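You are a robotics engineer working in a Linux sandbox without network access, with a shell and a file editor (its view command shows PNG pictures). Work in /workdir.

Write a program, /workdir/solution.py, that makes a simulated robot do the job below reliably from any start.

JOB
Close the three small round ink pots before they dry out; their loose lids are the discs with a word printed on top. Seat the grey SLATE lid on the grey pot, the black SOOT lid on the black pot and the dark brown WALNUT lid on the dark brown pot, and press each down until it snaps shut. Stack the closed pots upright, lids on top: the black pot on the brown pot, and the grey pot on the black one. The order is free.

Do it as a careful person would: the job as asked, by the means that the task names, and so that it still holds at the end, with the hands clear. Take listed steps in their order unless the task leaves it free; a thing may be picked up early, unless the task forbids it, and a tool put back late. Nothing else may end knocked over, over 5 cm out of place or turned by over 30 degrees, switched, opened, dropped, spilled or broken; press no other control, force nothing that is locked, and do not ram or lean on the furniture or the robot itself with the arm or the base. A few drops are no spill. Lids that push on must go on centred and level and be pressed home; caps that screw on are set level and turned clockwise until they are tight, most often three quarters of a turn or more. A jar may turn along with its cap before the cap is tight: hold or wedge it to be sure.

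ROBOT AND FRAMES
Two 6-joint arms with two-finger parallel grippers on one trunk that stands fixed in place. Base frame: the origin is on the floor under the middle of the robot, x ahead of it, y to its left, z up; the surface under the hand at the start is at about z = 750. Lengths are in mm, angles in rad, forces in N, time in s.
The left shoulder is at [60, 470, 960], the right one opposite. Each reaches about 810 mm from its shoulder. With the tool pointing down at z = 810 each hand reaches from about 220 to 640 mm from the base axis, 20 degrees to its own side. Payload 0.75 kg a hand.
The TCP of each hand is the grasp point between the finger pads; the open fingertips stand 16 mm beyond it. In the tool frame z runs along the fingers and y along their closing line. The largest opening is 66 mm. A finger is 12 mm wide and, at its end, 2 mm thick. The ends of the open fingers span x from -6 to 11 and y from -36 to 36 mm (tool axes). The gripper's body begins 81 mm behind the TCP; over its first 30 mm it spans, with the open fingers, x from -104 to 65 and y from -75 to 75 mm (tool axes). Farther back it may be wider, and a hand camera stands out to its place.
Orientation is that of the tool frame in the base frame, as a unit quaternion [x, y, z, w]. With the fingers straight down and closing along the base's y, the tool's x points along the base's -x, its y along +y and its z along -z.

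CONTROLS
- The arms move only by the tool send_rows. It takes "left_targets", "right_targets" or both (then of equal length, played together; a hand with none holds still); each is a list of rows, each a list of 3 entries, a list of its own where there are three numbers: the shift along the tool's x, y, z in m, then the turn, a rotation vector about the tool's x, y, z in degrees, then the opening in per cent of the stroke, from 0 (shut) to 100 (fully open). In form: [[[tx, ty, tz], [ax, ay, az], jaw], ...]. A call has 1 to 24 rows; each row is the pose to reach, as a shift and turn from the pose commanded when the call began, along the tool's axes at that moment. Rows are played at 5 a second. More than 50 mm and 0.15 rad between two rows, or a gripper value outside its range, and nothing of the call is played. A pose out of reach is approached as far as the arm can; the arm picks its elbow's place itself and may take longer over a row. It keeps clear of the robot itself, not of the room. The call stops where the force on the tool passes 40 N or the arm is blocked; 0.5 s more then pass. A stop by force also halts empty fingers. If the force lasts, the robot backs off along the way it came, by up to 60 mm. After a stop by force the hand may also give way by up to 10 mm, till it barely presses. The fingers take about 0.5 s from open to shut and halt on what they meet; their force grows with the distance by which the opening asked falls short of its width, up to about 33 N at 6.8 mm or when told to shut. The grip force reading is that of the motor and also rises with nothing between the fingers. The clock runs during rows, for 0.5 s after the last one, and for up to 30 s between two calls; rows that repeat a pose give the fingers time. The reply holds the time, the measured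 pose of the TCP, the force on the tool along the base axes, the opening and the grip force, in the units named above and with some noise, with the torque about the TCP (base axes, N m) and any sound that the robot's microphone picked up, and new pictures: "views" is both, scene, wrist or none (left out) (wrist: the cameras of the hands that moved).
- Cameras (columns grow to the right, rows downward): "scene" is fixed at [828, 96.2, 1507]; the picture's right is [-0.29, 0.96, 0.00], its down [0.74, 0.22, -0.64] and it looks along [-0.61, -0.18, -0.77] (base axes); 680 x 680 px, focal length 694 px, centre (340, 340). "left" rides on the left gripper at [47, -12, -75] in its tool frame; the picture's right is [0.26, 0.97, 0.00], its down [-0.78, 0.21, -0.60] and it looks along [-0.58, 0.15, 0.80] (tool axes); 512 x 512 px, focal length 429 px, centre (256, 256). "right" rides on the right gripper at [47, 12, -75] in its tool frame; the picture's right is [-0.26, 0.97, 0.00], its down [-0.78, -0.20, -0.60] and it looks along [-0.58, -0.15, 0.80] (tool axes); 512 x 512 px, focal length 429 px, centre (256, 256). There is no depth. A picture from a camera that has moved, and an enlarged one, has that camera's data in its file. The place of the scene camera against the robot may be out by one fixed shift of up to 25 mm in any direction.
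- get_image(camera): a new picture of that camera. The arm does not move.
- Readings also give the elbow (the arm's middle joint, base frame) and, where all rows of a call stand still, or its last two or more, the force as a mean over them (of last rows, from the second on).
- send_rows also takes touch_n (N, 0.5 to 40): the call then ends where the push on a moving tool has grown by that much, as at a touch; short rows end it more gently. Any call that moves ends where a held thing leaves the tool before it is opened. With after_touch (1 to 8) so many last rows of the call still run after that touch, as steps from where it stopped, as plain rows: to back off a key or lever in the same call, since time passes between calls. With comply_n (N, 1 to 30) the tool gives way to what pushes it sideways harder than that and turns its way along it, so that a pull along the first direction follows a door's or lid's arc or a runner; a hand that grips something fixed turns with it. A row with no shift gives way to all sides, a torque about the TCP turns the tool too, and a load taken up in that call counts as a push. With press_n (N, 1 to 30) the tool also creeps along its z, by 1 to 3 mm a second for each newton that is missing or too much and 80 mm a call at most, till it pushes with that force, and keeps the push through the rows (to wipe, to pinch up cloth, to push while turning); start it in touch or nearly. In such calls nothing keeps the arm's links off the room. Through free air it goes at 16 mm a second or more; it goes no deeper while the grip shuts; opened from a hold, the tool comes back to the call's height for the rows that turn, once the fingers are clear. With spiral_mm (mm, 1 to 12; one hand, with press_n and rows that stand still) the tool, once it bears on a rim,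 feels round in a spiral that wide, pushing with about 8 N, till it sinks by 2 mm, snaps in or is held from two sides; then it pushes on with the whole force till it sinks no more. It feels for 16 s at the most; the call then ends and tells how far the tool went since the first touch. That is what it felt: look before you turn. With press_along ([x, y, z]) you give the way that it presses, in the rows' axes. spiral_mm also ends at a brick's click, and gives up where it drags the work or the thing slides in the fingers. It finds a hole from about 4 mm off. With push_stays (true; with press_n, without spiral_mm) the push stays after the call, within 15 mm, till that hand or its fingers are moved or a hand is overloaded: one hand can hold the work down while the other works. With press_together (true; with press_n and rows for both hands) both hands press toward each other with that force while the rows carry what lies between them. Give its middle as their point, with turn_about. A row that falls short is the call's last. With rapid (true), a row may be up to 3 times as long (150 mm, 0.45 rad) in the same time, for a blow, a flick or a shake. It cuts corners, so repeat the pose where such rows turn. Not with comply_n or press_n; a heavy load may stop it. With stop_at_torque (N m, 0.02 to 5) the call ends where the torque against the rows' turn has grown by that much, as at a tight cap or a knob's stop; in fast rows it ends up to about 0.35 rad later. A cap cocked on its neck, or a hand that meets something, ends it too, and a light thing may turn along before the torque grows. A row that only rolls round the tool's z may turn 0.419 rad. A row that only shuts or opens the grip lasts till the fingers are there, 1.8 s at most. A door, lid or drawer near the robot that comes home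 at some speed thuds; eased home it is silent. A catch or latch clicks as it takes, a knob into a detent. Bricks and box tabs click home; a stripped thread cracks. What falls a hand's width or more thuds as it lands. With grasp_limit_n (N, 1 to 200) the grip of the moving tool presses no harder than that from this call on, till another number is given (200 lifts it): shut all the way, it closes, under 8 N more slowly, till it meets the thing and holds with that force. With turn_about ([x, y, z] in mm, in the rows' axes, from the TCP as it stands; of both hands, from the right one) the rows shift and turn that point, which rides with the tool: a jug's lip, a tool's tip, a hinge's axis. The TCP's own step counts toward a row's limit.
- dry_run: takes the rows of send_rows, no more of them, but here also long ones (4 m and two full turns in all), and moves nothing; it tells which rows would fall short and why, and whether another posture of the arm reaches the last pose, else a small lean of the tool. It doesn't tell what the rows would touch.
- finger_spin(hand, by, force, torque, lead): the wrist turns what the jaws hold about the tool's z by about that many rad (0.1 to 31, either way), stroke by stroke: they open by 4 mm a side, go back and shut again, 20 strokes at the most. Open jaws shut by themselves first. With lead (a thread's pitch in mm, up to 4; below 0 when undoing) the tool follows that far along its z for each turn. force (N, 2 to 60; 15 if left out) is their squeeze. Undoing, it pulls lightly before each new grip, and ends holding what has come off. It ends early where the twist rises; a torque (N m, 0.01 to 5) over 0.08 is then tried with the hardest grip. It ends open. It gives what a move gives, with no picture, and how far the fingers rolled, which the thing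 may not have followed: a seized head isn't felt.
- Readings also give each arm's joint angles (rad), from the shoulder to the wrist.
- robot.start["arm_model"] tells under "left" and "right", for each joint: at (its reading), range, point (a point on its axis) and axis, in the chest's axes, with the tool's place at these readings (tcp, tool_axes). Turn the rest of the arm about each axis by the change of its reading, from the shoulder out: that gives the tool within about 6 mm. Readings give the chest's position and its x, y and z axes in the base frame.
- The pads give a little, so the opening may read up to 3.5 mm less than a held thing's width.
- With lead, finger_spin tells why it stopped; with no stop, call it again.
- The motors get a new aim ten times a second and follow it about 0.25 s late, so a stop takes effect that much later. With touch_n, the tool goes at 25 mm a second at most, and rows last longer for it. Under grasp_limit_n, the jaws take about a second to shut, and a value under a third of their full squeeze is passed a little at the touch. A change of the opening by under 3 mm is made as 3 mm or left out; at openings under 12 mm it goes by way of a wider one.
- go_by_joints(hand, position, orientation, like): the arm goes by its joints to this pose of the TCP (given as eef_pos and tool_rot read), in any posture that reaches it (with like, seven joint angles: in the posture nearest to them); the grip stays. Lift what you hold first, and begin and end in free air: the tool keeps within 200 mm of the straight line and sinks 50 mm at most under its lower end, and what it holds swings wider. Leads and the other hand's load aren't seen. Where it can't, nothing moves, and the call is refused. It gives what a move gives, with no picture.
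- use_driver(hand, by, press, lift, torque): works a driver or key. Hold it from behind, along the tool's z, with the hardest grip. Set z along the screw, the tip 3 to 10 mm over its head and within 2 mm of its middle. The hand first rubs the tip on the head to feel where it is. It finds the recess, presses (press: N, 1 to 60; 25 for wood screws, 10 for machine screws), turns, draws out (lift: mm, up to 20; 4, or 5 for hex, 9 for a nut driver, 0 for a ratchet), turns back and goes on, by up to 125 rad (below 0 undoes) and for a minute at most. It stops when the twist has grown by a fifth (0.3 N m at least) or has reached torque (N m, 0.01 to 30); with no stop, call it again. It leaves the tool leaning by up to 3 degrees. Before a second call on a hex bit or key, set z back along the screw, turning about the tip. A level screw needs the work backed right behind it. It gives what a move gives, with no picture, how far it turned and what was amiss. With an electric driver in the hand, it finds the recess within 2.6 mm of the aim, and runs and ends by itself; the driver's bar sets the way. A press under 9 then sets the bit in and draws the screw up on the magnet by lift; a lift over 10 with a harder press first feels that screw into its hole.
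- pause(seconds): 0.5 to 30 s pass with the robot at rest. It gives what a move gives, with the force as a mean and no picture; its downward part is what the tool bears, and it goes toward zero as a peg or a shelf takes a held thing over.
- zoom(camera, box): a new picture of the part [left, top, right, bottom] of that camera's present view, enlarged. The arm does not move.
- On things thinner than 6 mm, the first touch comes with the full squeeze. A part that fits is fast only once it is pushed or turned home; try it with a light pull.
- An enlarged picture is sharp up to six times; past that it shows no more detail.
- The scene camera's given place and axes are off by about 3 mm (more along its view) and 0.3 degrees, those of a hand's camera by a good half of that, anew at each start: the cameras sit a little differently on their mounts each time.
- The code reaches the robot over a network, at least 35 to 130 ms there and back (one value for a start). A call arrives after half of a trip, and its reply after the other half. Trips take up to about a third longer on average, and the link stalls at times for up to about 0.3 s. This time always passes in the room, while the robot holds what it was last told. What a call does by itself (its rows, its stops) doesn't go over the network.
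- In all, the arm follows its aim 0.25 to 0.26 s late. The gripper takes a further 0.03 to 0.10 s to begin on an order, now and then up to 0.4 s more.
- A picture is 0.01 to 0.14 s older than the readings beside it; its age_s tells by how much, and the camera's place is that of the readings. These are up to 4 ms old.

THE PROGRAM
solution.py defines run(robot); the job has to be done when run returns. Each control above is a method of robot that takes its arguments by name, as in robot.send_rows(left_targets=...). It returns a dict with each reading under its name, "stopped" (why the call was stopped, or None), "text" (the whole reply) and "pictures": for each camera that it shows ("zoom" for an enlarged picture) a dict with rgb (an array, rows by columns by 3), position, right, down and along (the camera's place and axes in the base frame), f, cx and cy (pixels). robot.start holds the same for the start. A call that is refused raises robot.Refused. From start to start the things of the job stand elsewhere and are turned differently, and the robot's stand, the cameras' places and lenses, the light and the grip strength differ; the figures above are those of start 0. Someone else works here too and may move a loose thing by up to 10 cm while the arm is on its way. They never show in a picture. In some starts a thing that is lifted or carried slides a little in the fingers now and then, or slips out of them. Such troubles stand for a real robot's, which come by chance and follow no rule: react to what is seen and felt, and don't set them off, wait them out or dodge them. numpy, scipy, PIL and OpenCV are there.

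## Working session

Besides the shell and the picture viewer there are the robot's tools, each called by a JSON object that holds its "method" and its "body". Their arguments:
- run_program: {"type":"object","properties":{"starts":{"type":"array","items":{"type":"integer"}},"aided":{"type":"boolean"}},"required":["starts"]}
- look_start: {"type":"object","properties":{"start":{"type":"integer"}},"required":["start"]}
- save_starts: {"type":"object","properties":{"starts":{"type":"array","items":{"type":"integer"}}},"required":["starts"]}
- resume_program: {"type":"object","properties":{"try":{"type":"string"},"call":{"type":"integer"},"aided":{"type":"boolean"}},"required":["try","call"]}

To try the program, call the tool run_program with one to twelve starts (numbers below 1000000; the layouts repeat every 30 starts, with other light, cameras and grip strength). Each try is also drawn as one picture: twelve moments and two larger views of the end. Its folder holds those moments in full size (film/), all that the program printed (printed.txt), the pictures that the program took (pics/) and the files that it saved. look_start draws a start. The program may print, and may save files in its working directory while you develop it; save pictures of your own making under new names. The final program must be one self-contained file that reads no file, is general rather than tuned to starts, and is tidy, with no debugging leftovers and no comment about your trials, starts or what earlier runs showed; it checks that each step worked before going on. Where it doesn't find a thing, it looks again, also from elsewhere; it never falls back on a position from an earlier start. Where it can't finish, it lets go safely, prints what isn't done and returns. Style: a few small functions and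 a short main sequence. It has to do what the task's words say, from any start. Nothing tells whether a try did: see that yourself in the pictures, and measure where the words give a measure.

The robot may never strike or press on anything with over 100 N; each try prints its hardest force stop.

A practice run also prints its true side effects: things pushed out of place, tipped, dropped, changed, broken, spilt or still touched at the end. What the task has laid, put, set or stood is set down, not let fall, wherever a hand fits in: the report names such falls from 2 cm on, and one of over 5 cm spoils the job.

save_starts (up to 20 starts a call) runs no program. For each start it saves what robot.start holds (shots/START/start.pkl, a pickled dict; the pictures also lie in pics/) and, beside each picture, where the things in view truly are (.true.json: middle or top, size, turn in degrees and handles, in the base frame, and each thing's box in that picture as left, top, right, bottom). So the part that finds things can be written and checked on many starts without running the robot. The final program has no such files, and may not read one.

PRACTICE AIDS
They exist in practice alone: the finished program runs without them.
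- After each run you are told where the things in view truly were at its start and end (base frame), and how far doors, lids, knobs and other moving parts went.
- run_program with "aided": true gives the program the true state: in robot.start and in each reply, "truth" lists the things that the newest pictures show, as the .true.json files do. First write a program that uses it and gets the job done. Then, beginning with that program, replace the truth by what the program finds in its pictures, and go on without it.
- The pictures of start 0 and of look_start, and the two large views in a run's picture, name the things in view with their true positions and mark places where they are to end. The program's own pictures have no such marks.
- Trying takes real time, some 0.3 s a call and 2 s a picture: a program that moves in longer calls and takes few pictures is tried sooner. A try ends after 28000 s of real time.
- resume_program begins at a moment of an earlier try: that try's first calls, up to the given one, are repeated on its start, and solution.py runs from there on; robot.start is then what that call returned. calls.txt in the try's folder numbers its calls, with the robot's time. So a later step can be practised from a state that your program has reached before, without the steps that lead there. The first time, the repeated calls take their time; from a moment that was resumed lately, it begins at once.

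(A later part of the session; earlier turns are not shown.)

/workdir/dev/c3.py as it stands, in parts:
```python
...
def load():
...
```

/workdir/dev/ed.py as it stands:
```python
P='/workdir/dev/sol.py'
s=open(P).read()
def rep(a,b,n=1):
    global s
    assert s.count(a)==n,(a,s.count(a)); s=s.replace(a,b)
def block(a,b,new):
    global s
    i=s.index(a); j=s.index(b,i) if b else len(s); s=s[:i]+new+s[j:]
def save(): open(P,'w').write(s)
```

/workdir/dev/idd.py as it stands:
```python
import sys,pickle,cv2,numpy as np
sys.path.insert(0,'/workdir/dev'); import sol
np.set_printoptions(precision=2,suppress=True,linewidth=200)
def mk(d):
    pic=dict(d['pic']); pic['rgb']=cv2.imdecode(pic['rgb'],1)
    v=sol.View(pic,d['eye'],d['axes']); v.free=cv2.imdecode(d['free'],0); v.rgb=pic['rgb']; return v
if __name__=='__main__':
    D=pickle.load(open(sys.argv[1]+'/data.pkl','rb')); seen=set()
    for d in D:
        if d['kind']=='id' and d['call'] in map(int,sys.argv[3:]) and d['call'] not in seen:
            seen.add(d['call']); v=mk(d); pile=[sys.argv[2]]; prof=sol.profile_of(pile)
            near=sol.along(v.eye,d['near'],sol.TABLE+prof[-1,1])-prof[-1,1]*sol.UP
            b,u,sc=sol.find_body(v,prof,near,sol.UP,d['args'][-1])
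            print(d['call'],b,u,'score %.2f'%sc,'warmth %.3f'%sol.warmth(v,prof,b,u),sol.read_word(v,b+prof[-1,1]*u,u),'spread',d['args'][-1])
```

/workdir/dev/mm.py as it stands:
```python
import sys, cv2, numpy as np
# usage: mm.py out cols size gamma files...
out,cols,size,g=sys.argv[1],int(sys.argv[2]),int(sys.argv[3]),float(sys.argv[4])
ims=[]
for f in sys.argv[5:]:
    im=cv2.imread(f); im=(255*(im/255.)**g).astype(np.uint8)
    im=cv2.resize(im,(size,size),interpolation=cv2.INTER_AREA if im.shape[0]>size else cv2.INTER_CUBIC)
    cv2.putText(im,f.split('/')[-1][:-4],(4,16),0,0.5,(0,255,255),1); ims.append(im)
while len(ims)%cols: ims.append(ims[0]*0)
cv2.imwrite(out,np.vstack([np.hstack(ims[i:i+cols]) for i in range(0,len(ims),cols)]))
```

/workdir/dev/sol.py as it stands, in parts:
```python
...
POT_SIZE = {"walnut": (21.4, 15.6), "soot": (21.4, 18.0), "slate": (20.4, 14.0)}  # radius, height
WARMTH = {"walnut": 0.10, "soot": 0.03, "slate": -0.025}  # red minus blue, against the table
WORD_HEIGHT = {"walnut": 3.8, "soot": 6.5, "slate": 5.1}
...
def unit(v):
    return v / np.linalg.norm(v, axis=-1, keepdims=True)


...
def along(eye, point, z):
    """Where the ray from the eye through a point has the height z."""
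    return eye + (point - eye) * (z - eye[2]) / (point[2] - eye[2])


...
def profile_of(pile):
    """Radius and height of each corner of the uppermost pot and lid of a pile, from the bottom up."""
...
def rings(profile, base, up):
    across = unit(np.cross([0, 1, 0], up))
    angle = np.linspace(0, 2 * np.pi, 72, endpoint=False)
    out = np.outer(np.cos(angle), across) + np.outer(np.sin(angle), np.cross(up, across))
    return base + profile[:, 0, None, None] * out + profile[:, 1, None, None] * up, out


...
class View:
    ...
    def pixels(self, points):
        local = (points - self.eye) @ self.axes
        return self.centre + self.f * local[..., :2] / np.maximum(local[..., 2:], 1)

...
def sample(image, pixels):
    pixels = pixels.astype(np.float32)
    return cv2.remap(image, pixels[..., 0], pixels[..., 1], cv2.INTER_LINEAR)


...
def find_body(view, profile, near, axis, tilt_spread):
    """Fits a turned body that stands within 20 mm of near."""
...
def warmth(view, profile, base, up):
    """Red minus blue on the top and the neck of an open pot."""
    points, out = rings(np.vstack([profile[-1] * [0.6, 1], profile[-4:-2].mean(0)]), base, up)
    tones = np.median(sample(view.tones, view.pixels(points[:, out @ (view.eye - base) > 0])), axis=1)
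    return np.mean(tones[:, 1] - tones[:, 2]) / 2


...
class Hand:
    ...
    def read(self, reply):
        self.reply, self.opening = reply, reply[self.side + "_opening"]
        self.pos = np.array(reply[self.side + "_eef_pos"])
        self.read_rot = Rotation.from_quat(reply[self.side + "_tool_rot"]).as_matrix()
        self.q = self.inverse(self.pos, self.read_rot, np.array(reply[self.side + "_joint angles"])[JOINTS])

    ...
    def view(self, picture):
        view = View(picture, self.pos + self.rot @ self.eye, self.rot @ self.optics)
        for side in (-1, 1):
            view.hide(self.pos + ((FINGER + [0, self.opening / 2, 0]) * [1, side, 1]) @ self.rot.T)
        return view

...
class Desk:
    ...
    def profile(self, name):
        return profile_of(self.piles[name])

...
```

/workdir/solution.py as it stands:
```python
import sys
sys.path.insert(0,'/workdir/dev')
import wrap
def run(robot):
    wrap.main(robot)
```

View /tmp/a.png

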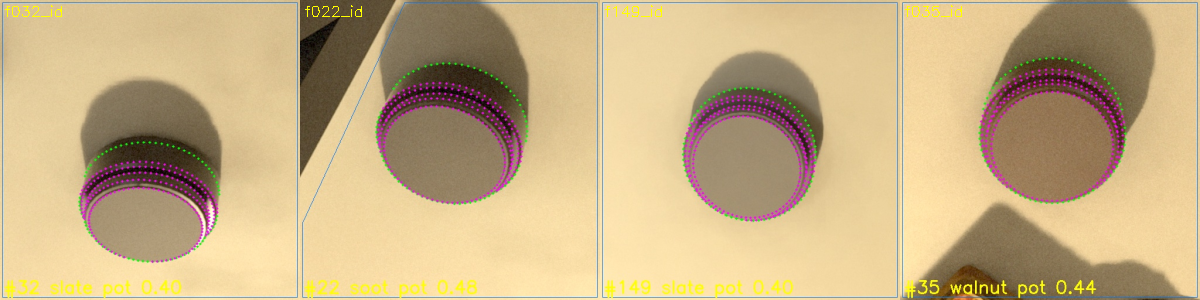

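```bash
cd /workdir && ls -d runs/*/ | sed 's/_start.*//' | sort | uniq -c | tail -16; cat > dev/col.py <<'E'
import sys,pickle,cv2,numpy as np,glob,re,os
sys.path.insert(0,'/workdir/dev'); import sol
from idd import mk
from multiprocessing import Pool
def one(dirn):
    try: D=pickle.load(open(dirn+'/data.pkl','rb')); L=open(dirn+'/log.txt').read().split('\n')
    except Exception: return []
    tr=[]
    for l in L:
        m=re.search(r"#(\d+)\s+id .*\['(\w+) pot'\].*merit \S+ \(\[([-\d.]+), ([-\d.]+)\], \[([\d.]+)",l)
        if m: tr.append((int(m[1]),m[2],float(m[3]),float(m[4]),float(m[5])))
    out=[]; seen=set()
    for d in D:
        if d['kind']!='id' or d['match'] is None or len(d['match'][1])!=1 or not d['match'][1][0].endswith('pot') or d['call'] in seen: continue
        seen.add(d['call'])
        b=d['match'][2]
        c=[(np.hypot(b[0]-x,b[1]-y)+.02*abs(k-d['call']),n) for k,n,x,y,z in tr]
        if not c or min(c)[0]>40: continue
        lab=min(c)[1]; v=mk(d); rec=dict(dir=dirn,call=d['call'],lab=lab,got=d['match'][1][0].split()[0],h=v.eye[2]-750,spread=d['args'][-1],off=np.linalg.norm((v.eye-b)[:2]),fit={})
        for col in sol.POT_SIZE:
            prof=sol.profile_of([col+' pot'])
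            near=sol.along(v.eye,d['near'],sol.TABLE+prof[-1,1])-prof[-1,1]*sol.UP
            bb,u,sc=sol.find_body(v,prof,near,sol.UP,d['args'][-1])
            pts,o=sol.rings(np.vstack([prof[-1]*[.6,1],prof[-4:-2].mean(0),prof[1:3].mean(0)]),bb,u)
            e=sol.unit((v.eye-bb)*[1,1,0])
            t=np.median(sol.sample(v.tones,v.pixels(pts[:,o@e>0])),axis=1)
            ring=sol.rings(np.array([[32.,0]]),bb,u)[0]; tb=sol.sample(v.tones,v.pixels(ring))[0]
            rec['fit'][col]=dict(b=bb,u=u,sc=sc,w=sol.warmth(v,prof,bb,u),t=t,table=np.percentile(tb[:,0],75))
        out.append(rec)
    return out
if __name__=='__main__':
    dirs=[d for d in sorted(glob.glob('runs/0*_start*')) if int(d[5:8])>=20]
    with Pool(2) as p: R=sum(p.map(one,dirs,1),[])
    pickle.dump(R,open('dev/col.pkl','wb')); print(len(R))
E
time OMP_NUM_THREADS=1 python3 dev/col.py
```

```text
      1 runs/023
      3 runs/024
     10 runs/025
      1 runs/026
      4 runs/027
      4 runs/028
     10 runs/029
      1 runs/030
      1 runs/031
      1 runs/032
      1 runs/033
      1 runs/034
      4 runs/035
      5 runs/036
     10 runs/037
     11 runs/038
521
real	5m49.049s
user	11m3.280s
sys	0m14.975s
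```

```bash
cd /workdir && cat > dev/col2.py <<'E'
import sys,pickle,numpy as np
sys.path.insert(0,'dev'); import sol
np.set_printoptions(precision=3,suppress=True,linewidth=200)
R=pickle.load(open('dev/col.pkl','rb'))
def mer(f,c): return f['sc']-abs(f['w']-sol.WARMTH[c])
rows=[]
for r in R:
    m={c:mer(f,c) for c,f in r['fit'].items()}
    o=max((c for c in m if c!=r['lab']),key=m.get)
    rows.append((m[r['lab']]-m[o],o,r))
rows.sort(key=lambda x:x[0])
print('wrong in run',[(r['dir'][5:],r['call'],r['lab'],r['got']) for r in R if r['lab']!=r['got']])
print(np.percentile([x[0] for x in rows],[0,1,2,5,10,25,50]))
for d,o,r in rows[:16]:
    print('%.3f'%d,r['dir'][5:],r['call'],r['lab'],'vs',o,'h %.0f off %.0f'%(r['h'],r['off']),*['| %s z%.0f sc%.2f w%.3f'%(c[:2],f['b'][2]-750,f['sc'],f['w']) for c,f in r['fit'].items()])
for c in sol.POT_SIZE:
    F=[r['fit'][c] for r in R if r['lab']==c]
    p=[0,1,5,50,95,99,100]
    print(c,len(F))
    print(' warm',np.percentile([f['w'] for f in F],p))
    print(' z',np.percentile([f['b'][2]-750 for f in F],p))
    for i,n in enumerate(('top','neck','wall')):
        print(' ',n,'b',np.percentile([f['t'][i,0] for f in F],p),'rel',np.percentile([f['t'][i,0]/f['table'] for f in F],p))
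        print(' ',n,'rg',np.percentile([f['t'][i,1] for f in F],p),'bg',np.percentile([f['t'][i,2] for f in F],p))
E
python3 dev/col2.py
```

```text
wrong in run [('023_start28', 30, 'walnut', 'slate'), ('037_start218', 10, 'walnut', 'soot'), ('038_start221', 32, 'soot', 'slate')]
[-0.281  0.012  0.03   0.059  0.077  0.096  0.119]
-0.281 038_start221 32 soot vs slate h 220 off 249 | wa z6 sc0.45 w0.020 | so z9 sc0.13 w0.013 | sl z17 sc0.44 w0.021
-0.010 023_start28 30 walnut vs slate h 411 off 339 | wa z-7 sc0.59 w-0.039 | so z-10 sc0.47 w-0.038 | sl z14 sc0.48 w-0.040
-0.008 037_start218 10 walnut vs soot h 226 off 236 | wa z-3 sc0.49 w0.047 | so z-5 sc0.47 w0.048 | sl z10 sc0.47 w0.047
0.002 027_start17 60 soot vs slate h 220 off 272 | wa z-3 sc0.14 w0.047 | so z3 sc0.11 w0.043 | sl z-8 sc0.16 w0.044
0.003 027_start16 74 walnut vs soot h 221 off 129 | wa z5 sc0.08 w0.041 | so z-2 sc0.10 w0.109 | sl z0 sc0.11 w0.115
0.010 025_start8 55 soot vs walnut h 219 off 211 | wa z2 sc0.56 w0.110 | so z-1 sc0.64 w0.110 | sl z13 sc0.54 w0.110
0.020 023_start28 37 walnut vs soot h 219 off 147 | wa z4 sc0.61 w0.012 | so z1 sc0.52 w0.013 | sl z15 sc0.53 w0.012
0.020 038_start227 12 soot vs slate h 224 off 261 | wa z1 sc0.46 w0.015 | so z-2 sc0.45 w0.015 | sl z13 sc0.46 w0.016
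0.022 023_start28 46 walnut vs soot h 213 off 152 | wa z3 sc0.63 w0.019 | so z1 sc0.53 w0.022 | sl z14 sc0.54 w0.021
0.027 023_start28 22 walnut vs soot h 223 off 195 | wa z2 sc0.61 w0.028 | so z-1 sc0.51 w0.028 | sl z14 sc0.51 w0.024
0.029 027_start17 73 soot vs slate h 225 off 267 | wa z-4 sc0.44 w0.019 | so z-7 sc0.43 w0.019 | sl z8 sc0.44 w0.020
0.032 027_start17 50 soot vs slate h 226 off 264 | wa z-4 sc0.44 w0.019 | so z-7 sc0.43 w0.019 | sl z8 sc0.43 w0.021
0.043 028_start17 63 soot vs slate h 219 off 276 | wa z4 sc0.44 w0.018 | so z2 sc0.43 w0.018 | sl z16 sc0.42 w0.019
0.043 038_start221 9 walnut vs soot h 221 off 208 | wa z5 sc0.49 w0.063 | so z2 sc0.44 w0.064 | sl z16 sc0.44 w0.064
0.044 035_start20 10 soot vs slate h 220 off 230 | wa z1 sc0.48 w0.014 | so z-1 sc0.50 w0.013 | sl z13 sc0.48 w0.014
0.044 038_start213 78 soot vs walnut h 223 off 88 | wa z-0 sc0.37 w0.091 | so z-3 sc0.46 w0.091 | sl z11 sc0.36 w0.090
walnut 148
 warm [-0.039  0.015  0.062  0.108  0.128  0.139  0.176]
 z [-12.8   -11.994  -9.453  -0.642   5.12    8.4     8.935]
  top b [0.326 0.33  0.345 0.39  0.575 0.801 0.958] rel [0.317 0.345 0.357 0.392 0.519 0.601 0.977]
  top rg [-0.268 -0.221  0.084  0.139  0.172  0.185  0.219] bg [-0.16  -0.129 -0.1   -0.065 -0.003  0.011  0.037]
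  neck b [0.111 0.116 0.127 0.152 0.238 0.283 0.95 ] rel [0.115 0.116 0.125 0.154 0.23  0.26  0.969]
  neck rg [-0.09  -0.036  0.078  0.118  0.146  0.16   0.177] bg [-0.219 -0.181 -0.124 -0.103 -0.083 -0.076 -0.059]
  wall b [0.131 0.136 0.158 0.253 0.44  0.517 0.94 ] rel [0.135 0.139 0.156 0.255 0.453 0.525 0.958]
  wall rg [-0.183 -0.12   0.046  0.074  0.093  0.096  0.107] bg [-0.182 -0.175 -0.13  -0.089 -0.05  -0.032 -0.021]
soot 202
 warm [0.004 0.012 0.016 0.035 0.05  0.105 0.156]
 z [-14.913 -13.294  -9.864  -1.72    5.845   8.632  10.533]
  top b [0.084 0.267 0.282 0.339 0.615 0.739 0.838] rel [0.085 0.263 0.28  0.332 0.588 0.618 0.634]
  top rg [-0.006  0.001  0.01   0.044  0.06   0.097  0.133] bg [-0.211 -0.094 -0.028  0.004  0.048  0.059  0.104]
  neck b [0.084 0.095 0.11  0.143 0.183 0.4   0.424] rel [0.084 0.093 0.107 0.14  0.173 0.333 0.437]
  neck rg [0.013 0.031 0.037 0.048 0.062 0.084 0.111] bg [-0.206 -0.11  -0.076 -0.056 -0.035 -0.028 -0.013]
  wall b [0.128 0.132 0.144 0.242 0.411 0.598 0.98 ] rel [0.122 0.131 0.139 0.237 0.395 0.443 1.009]
  wall rg [0.    0.006 0.018 0.04  0.055 0.066 0.08 ] bg [-0.231 -0.136 -0.079 -0.056 -0.009  0.     0.019]
slate 171
 warm [-0.022 -0.021 -0.016 -0.006  0.004  0.007  0.013]
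 z [-18.652 -11.89   -9.432  -1.314   1.355   4.949   5.858]
  top b [0.428 0.435 0.455 0.518 0.607 0.648 0.667] rel [0.434 0.437 0.458 0.504 0.572 0.597 0.611]
  top rg [-0.01  -0.008 -0.005  0.006  0.018  0.023  0.03 ] bg [0.057 0.058 0.064 0.082 0.115 0.124 0.135]
  neck b [0.142 0.153 0.17  0.19  0.224 0.235 0.236] rel [0.139 0.145 0.164 0.186 0.219 0.234 0.239]
  neck rg [0.013 0.013 0.019 0.028 0.037 0.039 0.044] bg [-0.061 -0.057 -0.052 -0.029  0.011  0.029  0.04 ]
  wall b [0.154 0.159 0.167 0.22  0.332 0.354 0.364] rel [0.14  0.151 0.157 0.214 0.327 0.359 0.369]
  wall rg [0.003 0.01  0.019 0.032 0.043 0.047 0.056] bg [-0.073 -0.065 -0.058 -0.039 -0.005  0.026  0.032]
```

```bash
cd /workdir && cat >> dev/col2.py <<'E'
import re
print('--- primary')
prim={}
def primary(r):
    if r['dir'] not in prim:
        L=open(r['dir']+'/log.txt').read().split('\n'); s=set(); arm=False
        for l in L:
            if 'SCAN' in l: arm=l.endswith('130.00')
            m=re.search(r"#(\d+)\s+id ",l)
            if m and arm: s.add(int(m[1])); arm=False
        prim[r['dir']]=s
    return r['call'] in prim[r['dir']]
P=[x for x in rows if primary(x[2])]
print(len(P),np.percentile([x[0] for x in P],[0,1,2,5,10,25,50]))
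for d,o,r in P[:12]:
    print('%.3f'%d,r['dir'][5:],r['call'],r['lab'],'vs',o,'h %.0f off %.0f'%(r['h'],r['off']),*['| %s z%.0f sc%.2f w%.3f'%(c[:2],f['b'][2]-750,f['sc'],f['w']) for c,f in r['fit'].items()])
for c in sol.POT_SIZE:
    F=[r['fit'][c] for _,_,r in P if r['lab']==c]
    print(c,len(F),' warm',np.percentile([f['w'] for f in F],p),' z',np.percentile([f['b'][2]-750 for f in F],p))
E
python3 dev/col2.py | sed -n '/--- primary/,$p'; python3 dev/mm.py /tmp/a.png 5 280 1 runs/038_start213/f078_id.jpg runs/025_start8/f055_id.jpg runs/023_start28/f037_id.jpg runs/037_start218/f010_id.jpg runs/027_start16/f074_id.jpg
```

```text
--- primary
187 [0.003 0.022 0.061 0.076 0.083 0.103 0.119]
0.003 027_start16 74 walnut vs soot h 221 off 129 | wa z5 sc0.08 w0.041 | so z-2 sc0.10 w0.109 | sl z0 sc0.11 w0.115
0.020 023_start28 37 walnut vs soot h 219 off 147 | wa z4 sc0.61 w0.012 | so z1 sc0.52 w0.013 | sl z15 sc0.53 w0.012
0.022 023_start28 46 walnut vs soot h 213 off 152 | wa z3 sc0.63 w0.019 | so z1 sc0.53 w0.022 | sl z14 sc0.54 w0.021
0.054 037_start218 13 walnut vs soot h 226 off 111 | wa z-2 sc0.42 w0.083 | so z-5 sc0.40 w0.083 | sl z10 sc0.41 w0.084
0.064 037_start218 108 slate vs soot h 222 off 100 | wa z-14 sc0.40 w-0.004 | so z-16 sc0.38 w-0.004 | sl z-1 sc0.44 w-0.001
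0.066 028_start15 167 slate vs soot h 223 off 106 | wa z-14 sc0.42 w-0.000 | so z-16 sc0.40 w0.000 | sl z-1 sc0.46 w0.001
0.072 038_start228 147 slate vs soot h 226 off 99 | wa z-14 sc0.44 w-0.005 | so z-16 sc0.41 w-0.005 | sl z-1 sc0.47 w-0.004
0.073 025_start11 122 slate vs soot h 219 off 109 | wa z-13 sc0.45 w0.001 | so z-15 sc0.43 w0.002 | sl z0 sc0.50 w0.003
0.074 038_start213 140 slate vs soot h 224 off 105 | wa z-14 sc0.36 w-0.012 | so z-16 sc0.35 w-0.011 | sl z-1 sc0.40 w-0.011
0.075 037_start210 52 soot vs slate h 221 off 121 | wa z-1 sc0.37 w0.026 | so z-3 sc0.41 w0.026 | sl z10 sc0.38 w0.027
0.078 036_start22 110 slate vs soot h 224 off 106 | wa z-13 sc0.40 w-0.006 | so z-15 sc0.37 w-0.006 | sl z-0 sc0.43 w-0.005
0.079 038_start223 113 slate vs soot h 222 off 111 | wa z-15 sc0.40 w0.003 | so z-17 sc0.37 w0.001 | sl z-2 sc0.45 w0.002
walnut 63  warm [0.012 0.016 0.081 0.106 0.12  0.124 0.125]  z [-2.176 -2.117 -1.77   0.14   2.598  4.265  5.15 ]
soot 67  warm [0.022 0.024 0.025 0.038 0.049 0.052 0.053]  z [-3.913 -3.742 -3.224 -1.365  0.946  1.214  1.307]
slate 57  warm [-0.021 -0.021 -0.019 -0.008  0.002  0.005  0.006]  z [-3.173 -3.089 -2.568 -0.544  0.791  1.101  1.217]
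```

View /tmp/a.png

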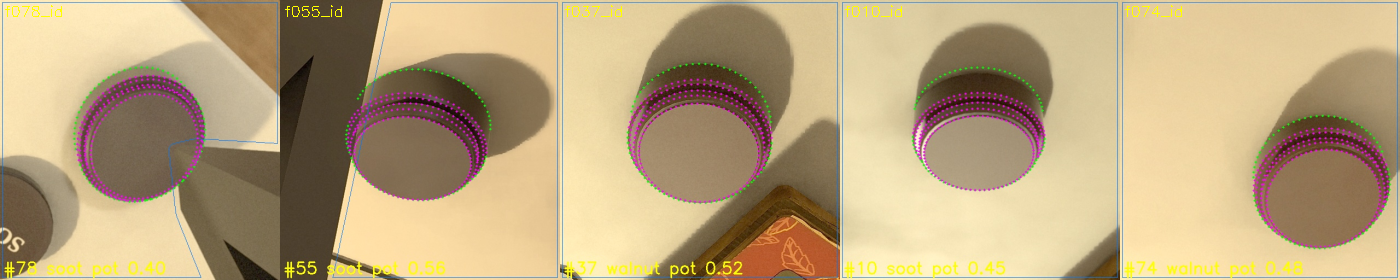

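```bash
cd /workdir && cat > /tmp/x.py <<'E'
import sys,pickle,numpy as np,cv2
sys.path.insert(0,'dev'); import sol
from idd import mk
np.set_printoptions(precision=3,suppress=True,linewidth=200)
R=pickle.load(open('dev/col.pkl','rb'))
for dn,call in (('023_start28',37),('023_start28',46),('023_start28',30),('023_start28',22),('038_start213',78),('025_start8',55),('037_start218',10),('037_start218',13)):
    r=[r for r in R if r['dir'].endswith(dn) and r['call']==call][0]
    d=[d for d in pickle.load(open('runs/'+dn+'/data.pkl','rb')) if d['call']==call][0]; v=mk(d)
    f=r['fit'][r['lab']]
    pts=sol.rings(np.array([[32.,0]]),f['b'],f['u'])[0]
    px=sol.sample(v.rgb,v.pixels(pts))[0]
    print(dn,call,r['lab'],'median',np.median(v.rgb[::4,::4],axis=(0,1)),'ring',np.median(px,axis=0),v.rgb.shape,f['t'].ravel())
E
python3 /tmp/x.py
```

```text
023_start28 37 walnut median [109.  70.  45.] ring [144.5 121.   77. ] (512, 512, 3) [ 0.797 -0.231 -0.068  0.23   0.028 -0.182  0.319 -0.061 -0.176]
023_start28 46 walnut median [112.  74.  48.] ring [148.  123.5  78. ] (512, 512, 3) [ 0.805 -0.209 -0.073  0.239  0.03  -0.18   0.295 -0.013 -0.174]
023_start28 30 walnut median [133.  66.  35.] ring [148. 116.  70.] (512, 512, 3) [ 0.61  -0.268 -0.033  0.252 -0.088 -0.169  0.354 -0.173 -0.118]
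023_start28 22 walnut median [118.  62.  35.] ring [147.  112.   68.5] (512, 512, 3) [ 0.602 -0.177 -0.16   0.31  -0.09  -0.219  0.439 -0.183 -0.182]
038_start213 78 soot median [89. 78. 56.] ring [129. 109.  73.] (512, 512, 3) [ 0.388  0.097 -0.045  0.255  0.111 -0.11   0.599  0.08  -0.136]
025_start8 55 soot median [69. 52. 33.] ring [67. 51. 31.] (512, 512, 3) [ 0.838  0.067 -0.094  0.4    0.077 -0.206  0.399  0.066 -0.199]
037_start218 10 walnut median [172. 152. 102.] ring [164.  143.   95.5] (512, 512, 3) [ 0.586  0.067  0.037  0.18   0.078 -0.082  0.155  0.068 -0.073]
037_start218 13 walnut median [164. 143.  95.] ring [160.5 139.5  93. ] (512, 512, 3) [ 0.426  0.115 -0.019  0.143  0.109 -0.088  0.196  0.084 -0.102]
```

```bash
cd /workdir && cat > /tmp/x.py <<'E'
import sys,pickle,numpy as np,cv2
sys.path.insert(0,'dev'); import sol
from idd import mk
ims=[]
for dn,call in (('023_start28',37),('023_start28',30),('038_start213',78),('025_start8',55)):
    d=[d for d in pickle.load(open('runs/'+dn+'/data.pkl','rb')) if d['call']==call][0]; v=mk(d)
    ims.append(cv2.resize(v.rgb[:,:,::-1],(320,320),interpolation=cv2.INTER_AREA))
cv2.imwrite('/tmp/a.png',np.hstack(ims))
E
python3 /tmp/x.py
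```

```text
(no output)
```

View /tmp/a.png

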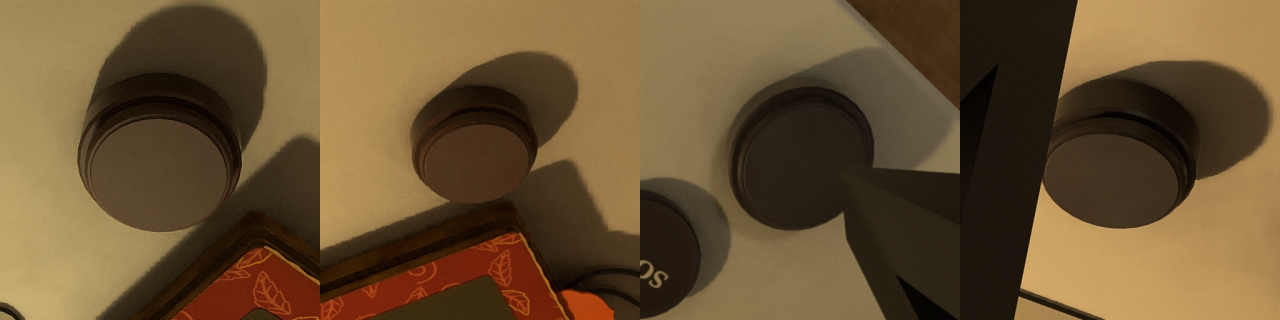

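```bash
cd /workdir && cat > /tmp/x.py <<'E'
import sys,pickle,numpy as np,cv2,itertools
sys.path.insert(0,'dev'); import sol
from idd import mk
np.set_printoptions(precision=3,suppress=True,linewidth=200)
R=pickle.load(open('dev/col.pkl','rb'))
out=[]
for dn,rs in itertools.groupby(R,lambda r:r['dir']):
    D={}
    for d in pickle.load(open(dn+'/data.pkl','rb')):
        if d['kind']=='id': D.setdefault(d['call'],d)
    for r in rs:
        f=r['fit'][r['lab']]
        if f['sc']<.3: continue
        v=mk(D[r['call']]); rgb=v.rgb.astype(np.float32); px=rgb[::4,::4].reshape(-1,3)
        ref0=np.median(px,axis=0); ref=np.median(px[px[:,1]>=ref0[1]],axis=0)
        a,g,b=np.moveaxis(rgb/(ref+5),2,0)
        v.tones=cv2.GaussianBlur(np.dstack([(a+g+b)/3,2*(a-g),2*(b-g)]),(0,0),1.)
        prof=sol.profile_of([r['lab']+' pot'])
        pts,o=sol.rings(np.vstack([prof[-1]*[.6,1],prof[-4:-2].mean(0),prof[1:3].mean(0)]),f['b'],f['u'])
        t=np.median(sol.sample(v.tones,v.pixels(pts[:,o@(v.eye-f['b'])>0])),axis=1)
        out.append((r['lab'],f['w'],sol.warmth(v,prof,f['b'],f['u']),ref[1]/ref0[1],t,r['dir'],r['call'],r['off']))
pickle.dump(out,open('/tmp/w.pkl','wb'))
p=[0,1,5,50,95,99,100]
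for c in sol.POT_SIZE:
    O=[o for o in out if o[0]==c]
    print(c,len(O),'\n old',np.percentile([o[1] for o in O],p),'\n new',np.percentile([o[2] for o in O],p),'\n ratio',np.percentile([o[3] for o in O],p))
    for i,n in enumerate(('top','neck','wall')): print(' ',n,'rg',np.percentile([o[4][i,1] for o in O],p),'bg',np.percentile([o[4][i,2] for o in O],p))
E
python3 /tmp/x.py
```

```text
walnut 147 
 old [-0.039  0.015  0.063  0.108  0.129  0.139  0.176] 
 new [0.052 0.057 0.066 0.101 0.122 0.131 0.132] 
 ratio [1.02  1.025 1.034 1.087 1.151 1.971 2.048]
  top rg [0.074 0.08  0.097 0.132 0.169 0.18  0.181] bg [-0.109 -0.108 -0.093 -0.063 -0.002  0.004  0.015]
  neck rg [0.07  0.074 0.083 0.112 0.141 0.147 0.149] bg [-0.123 -0.122 -0.116 -0.094 -0.076 -0.071 -0.066]
  wall rg [0.039 0.041 0.047 0.072 0.089 0.09  0.095] bg [-0.127 -0.123 -0.113 -0.081 -0.048 -0.036 -0.034]
soot 199 
 old [0.004 0.012 0.017 0.035 0.05  0.105 0.156] 
 new [0.007 0.015 0.018 0.034 0.046 0.051 0.052] 
 ratio [1.035 1.043 1.055 1.083 1.187 2.217 2.788]
  top rg [0.003 0.005 0.012 0.044 0.056 0.06  0.064] bg [-0.031 -0.031 -0.021  0.002  0.036  0.048  0.058]
  neck rg [0.026 0.033 0.034 0.046 0.056 0.059 0.062] bg [-0.075 -0.072 -0.068 -0.053 -0.035 -0.028 -0.022]
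  wall rg [0.    0.013 0.021 0.038 0.051 0.055 0.059] bg [-0.085 -0.08  -0.07  -0.054 -0.011  0.     0.02 ]
slate 171 
 old [-0.022 -0.021 -0.016 -0.006  0.004  0.007  0.013] 
 new [-0.02  -0.018 -0.015 -0.001  0.008  0.012  0.015] 
 ratio [1.028 1.031 1.035 1.058 1.099 1.104 1.132]
  top rg [-0.015 -0.01  -0.005  0.005  0.017  0.02   0.029] bg [0.034 0.041 0.051 0.067 0.086 0.098 0.101]
  neck rg [0.012 0.013 0.018 0.027 0.035 0.036 0.036] bg [-0.065 -0.06  -0.052 -0.03   0.008  0.02   0.032]
  wall rg [0.003 0.007 0.019 0.031 0.04  0.044 0.046] bg [-0.08  -0.066 -0.061 -0.04  -0.007  0.016  0.024]
```

```bash
cd /workdir && python3 - <<'E'
import sys; sys.path.insert(0,'dev')
import ed
ed.rep('''        rgb = picture["rgb"].astype(np.float32)
        r, g, b = np.moveaxis(rgb / (np.median(rgb[::4, ::4], axis=(0, 1)) + 5), 2, 0)
        self.tones = cv2.GaussianBlur(np.dstack([(r + g + b) / 3, 2 * (r - g), 2 * (b - g)]), (0, 0), 1.0)
''','''        self.colours = cv2.GaussianBlur(picture["rgb"].astype(np.float32), (0, 0), 1.0)
        r, g, b = np.moveaxis(self.colours / (np.median(self.colours[::4, ::4], axis=(0, 1)) + 5), 2, 0)
        self.tones = np.dstack([(r + g + b) / 3, 2 * (r - g), 2 * (b - g)])
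''')
ed.block('def warmth(','def plain_top','''def warmth(view, profile, base, up):
    """Red minus blue on the top and the neck of an open pot, against the brighter half of the picture."""
    colours = view.colours[::4, ::4].reshape(-1, 3)
    table = np.median(colours[colours[:, 1] >= np.median(colours[:, 1])], axis=0) + 5
    points, out = rings(np.vstack([profile[-1] * [0.6, 1], profile[-4:-2].mean(0)]), base, up)
    pot = np.median(sample(view.colours, view.pixels(points[:, out @ (view.eye - base) > 0])), axis=1) / table
    return np.mean(pot[:, 0] - pot[:, 2])


''')
ed.save()
E
cat > /tmp/x.py <<'E'
import sys,pickle,numpy as np,cv2,itertools
sys.path.insert(0,'dev'); import sol
from idd import mk
np.set_printoptions(precision=3,suppress=True,linewidth=200)
R=pickle.load(open('dev/col.pkl','rb'))
for dn,rs in itertools.groupby(R,lambda r:r['dir']):
    D={}
    for d in pickle.load(open(dn+'/data.pkl','rb')):
        if d['kind']=='id': D.setdefault(d['call'],d)
    for r in rs:
        v=mk(D[r['call']])
        for c,f in r['fit'].items(): f['w']=sol.warmth(v,sol.profile_of([c+' pot']),f['b'],f['u'])
R=[r for r in R if r['fit'][r['lab']]['sc']>.3]
pickle.dump(R,open('dev/col2.pkl','wb'))
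p=[0,1,5,50,95,99,100]
for c in sol.POT_SIZE: print(c,np.percentile([r['fit'][c]['w'] for r in R if r['lab']==c],p))
for W in ((.1,.03,-.025),(.09,.03,-.02),(.09,.03,-.01),(.095,.03,-.015),(.085,.03,-.01)):
    W=dict(zip(sol.POT_SIZE,W)); M={c:[] for c in W}; A=[]
    for r in R:
        m={c:f['sc']-abs(f['w']-W[c]) for c,f in r['fit'].items()}
        M[r['lab']].append(m[r['lab']]-max(m[c] for c in m if c!=r['lab'])); A.append(m[r['lab']])
    print(W,*[np.percentile(M[c],[0,2,10,50]) for c in W],min(A))
E
python3 /tmp/x.py
```

```text
walnut [0.052 0.06  0.068 0.101 0.124 0.132 0.135]
soot [0.011 0.016 0.02  0.035 0.048 0.05  0.052]
slate [-0.019 -0.016 -0.013  0.     0.009  0.011  0.019]
{'walnut': 0.1, 'soot': 0.03, 'slate': -0.025} [0.001 0.052 0.082 0.12 ] [0.03  0.051 0.083 0.124] [0.027 0.049 0.069 0.104] 0.3496656426906179
{'walnut': 0.09, 'soot': 0.03, 'slate': -0.02} [0.011 0.06  0.079 0.119] [0.025 0.046 0.077 0.116] [0.032 0.054 0.074 0.109] 0.35466564351018176
{'walnut': 0.09, 'soot': 0.03, 'slate': -0.01} [0.011 0.06  0.079 0.119] [0.015 0.036 0.069 0.112] [0.042 0.064 0.084 0.119] 0.35796668126522696
{'walnut': 0.095, 'soot': 0.03, 'slate': -0.015} [0.006 0.057 0.082 0.119] [0.02  0.041 0.074 0.117] [0.037 0.059 0.079 0.114] 0.35966564339842305
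{'walnut': 0.085, 'soot': 0.03, 'slate': -0.01} [0.016 0.055 0.075 0.116] [0.015 0.036 0.068 0.109] [0.042 0.064 0.084 0.118] 0.35296667858301795
```

```bash
cd /workdir && python3 - <<'E'
import sys; sys.path.insert(0,'dev')
import ed
ed.rep('{"walnut": 0.10, "soot": 0.03, "slate": -0.025}','{"walnut": 0.09, "soot": 0.03, "slate": -0.02}')
ed.save()
import ast,collections,re
s=open('dev/sol.py').read(); t=ast.parse(s)
names=collections.Counter(re.findall(r'[A-Za-z_]\w*',s))
defs=[n.name for n in ast.walk(t) if isinstance(n,(ast.FunctionDef,ast.ClassDef))]+[n.id for n in ast.walk(t) if isinstance(n,ast.Name) and isinstance(n.ctx,ast.Store)]+[n.attr for n in ast.walk(t) if isinstance(n,ast.Attribute) and isinstance(n.ctx,ast.Store)]
print('used once:',sorted({d for d in defs if names[d]<2}))
print('max line',max(map(len,s.split('\n'))),'lines',s.count('\n'))
print(sorted(((n.end_lineno-n.lineno+1,n.name) for n in ast.walk(t) if isinstance(n,ast.FunctionDef)),reverse=True)[:8])
print([l for l in s.split('\n') if re.search(r'open\(|truth|pickle|imwrite|time\.',l)])
E
cp dev/sol.py dev/sol_v39.py; cp dev/sol.py solution.py
```

```text
used once: ['run']
max line 126 lines 869
[(37, 'align'), (29, 'transfer'), (22, 'round_spots'), (20, 'scan'), (19, 'read_word'), (19, 'posture'), (18, 'pick'), (16, 'seat')]
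[]
```

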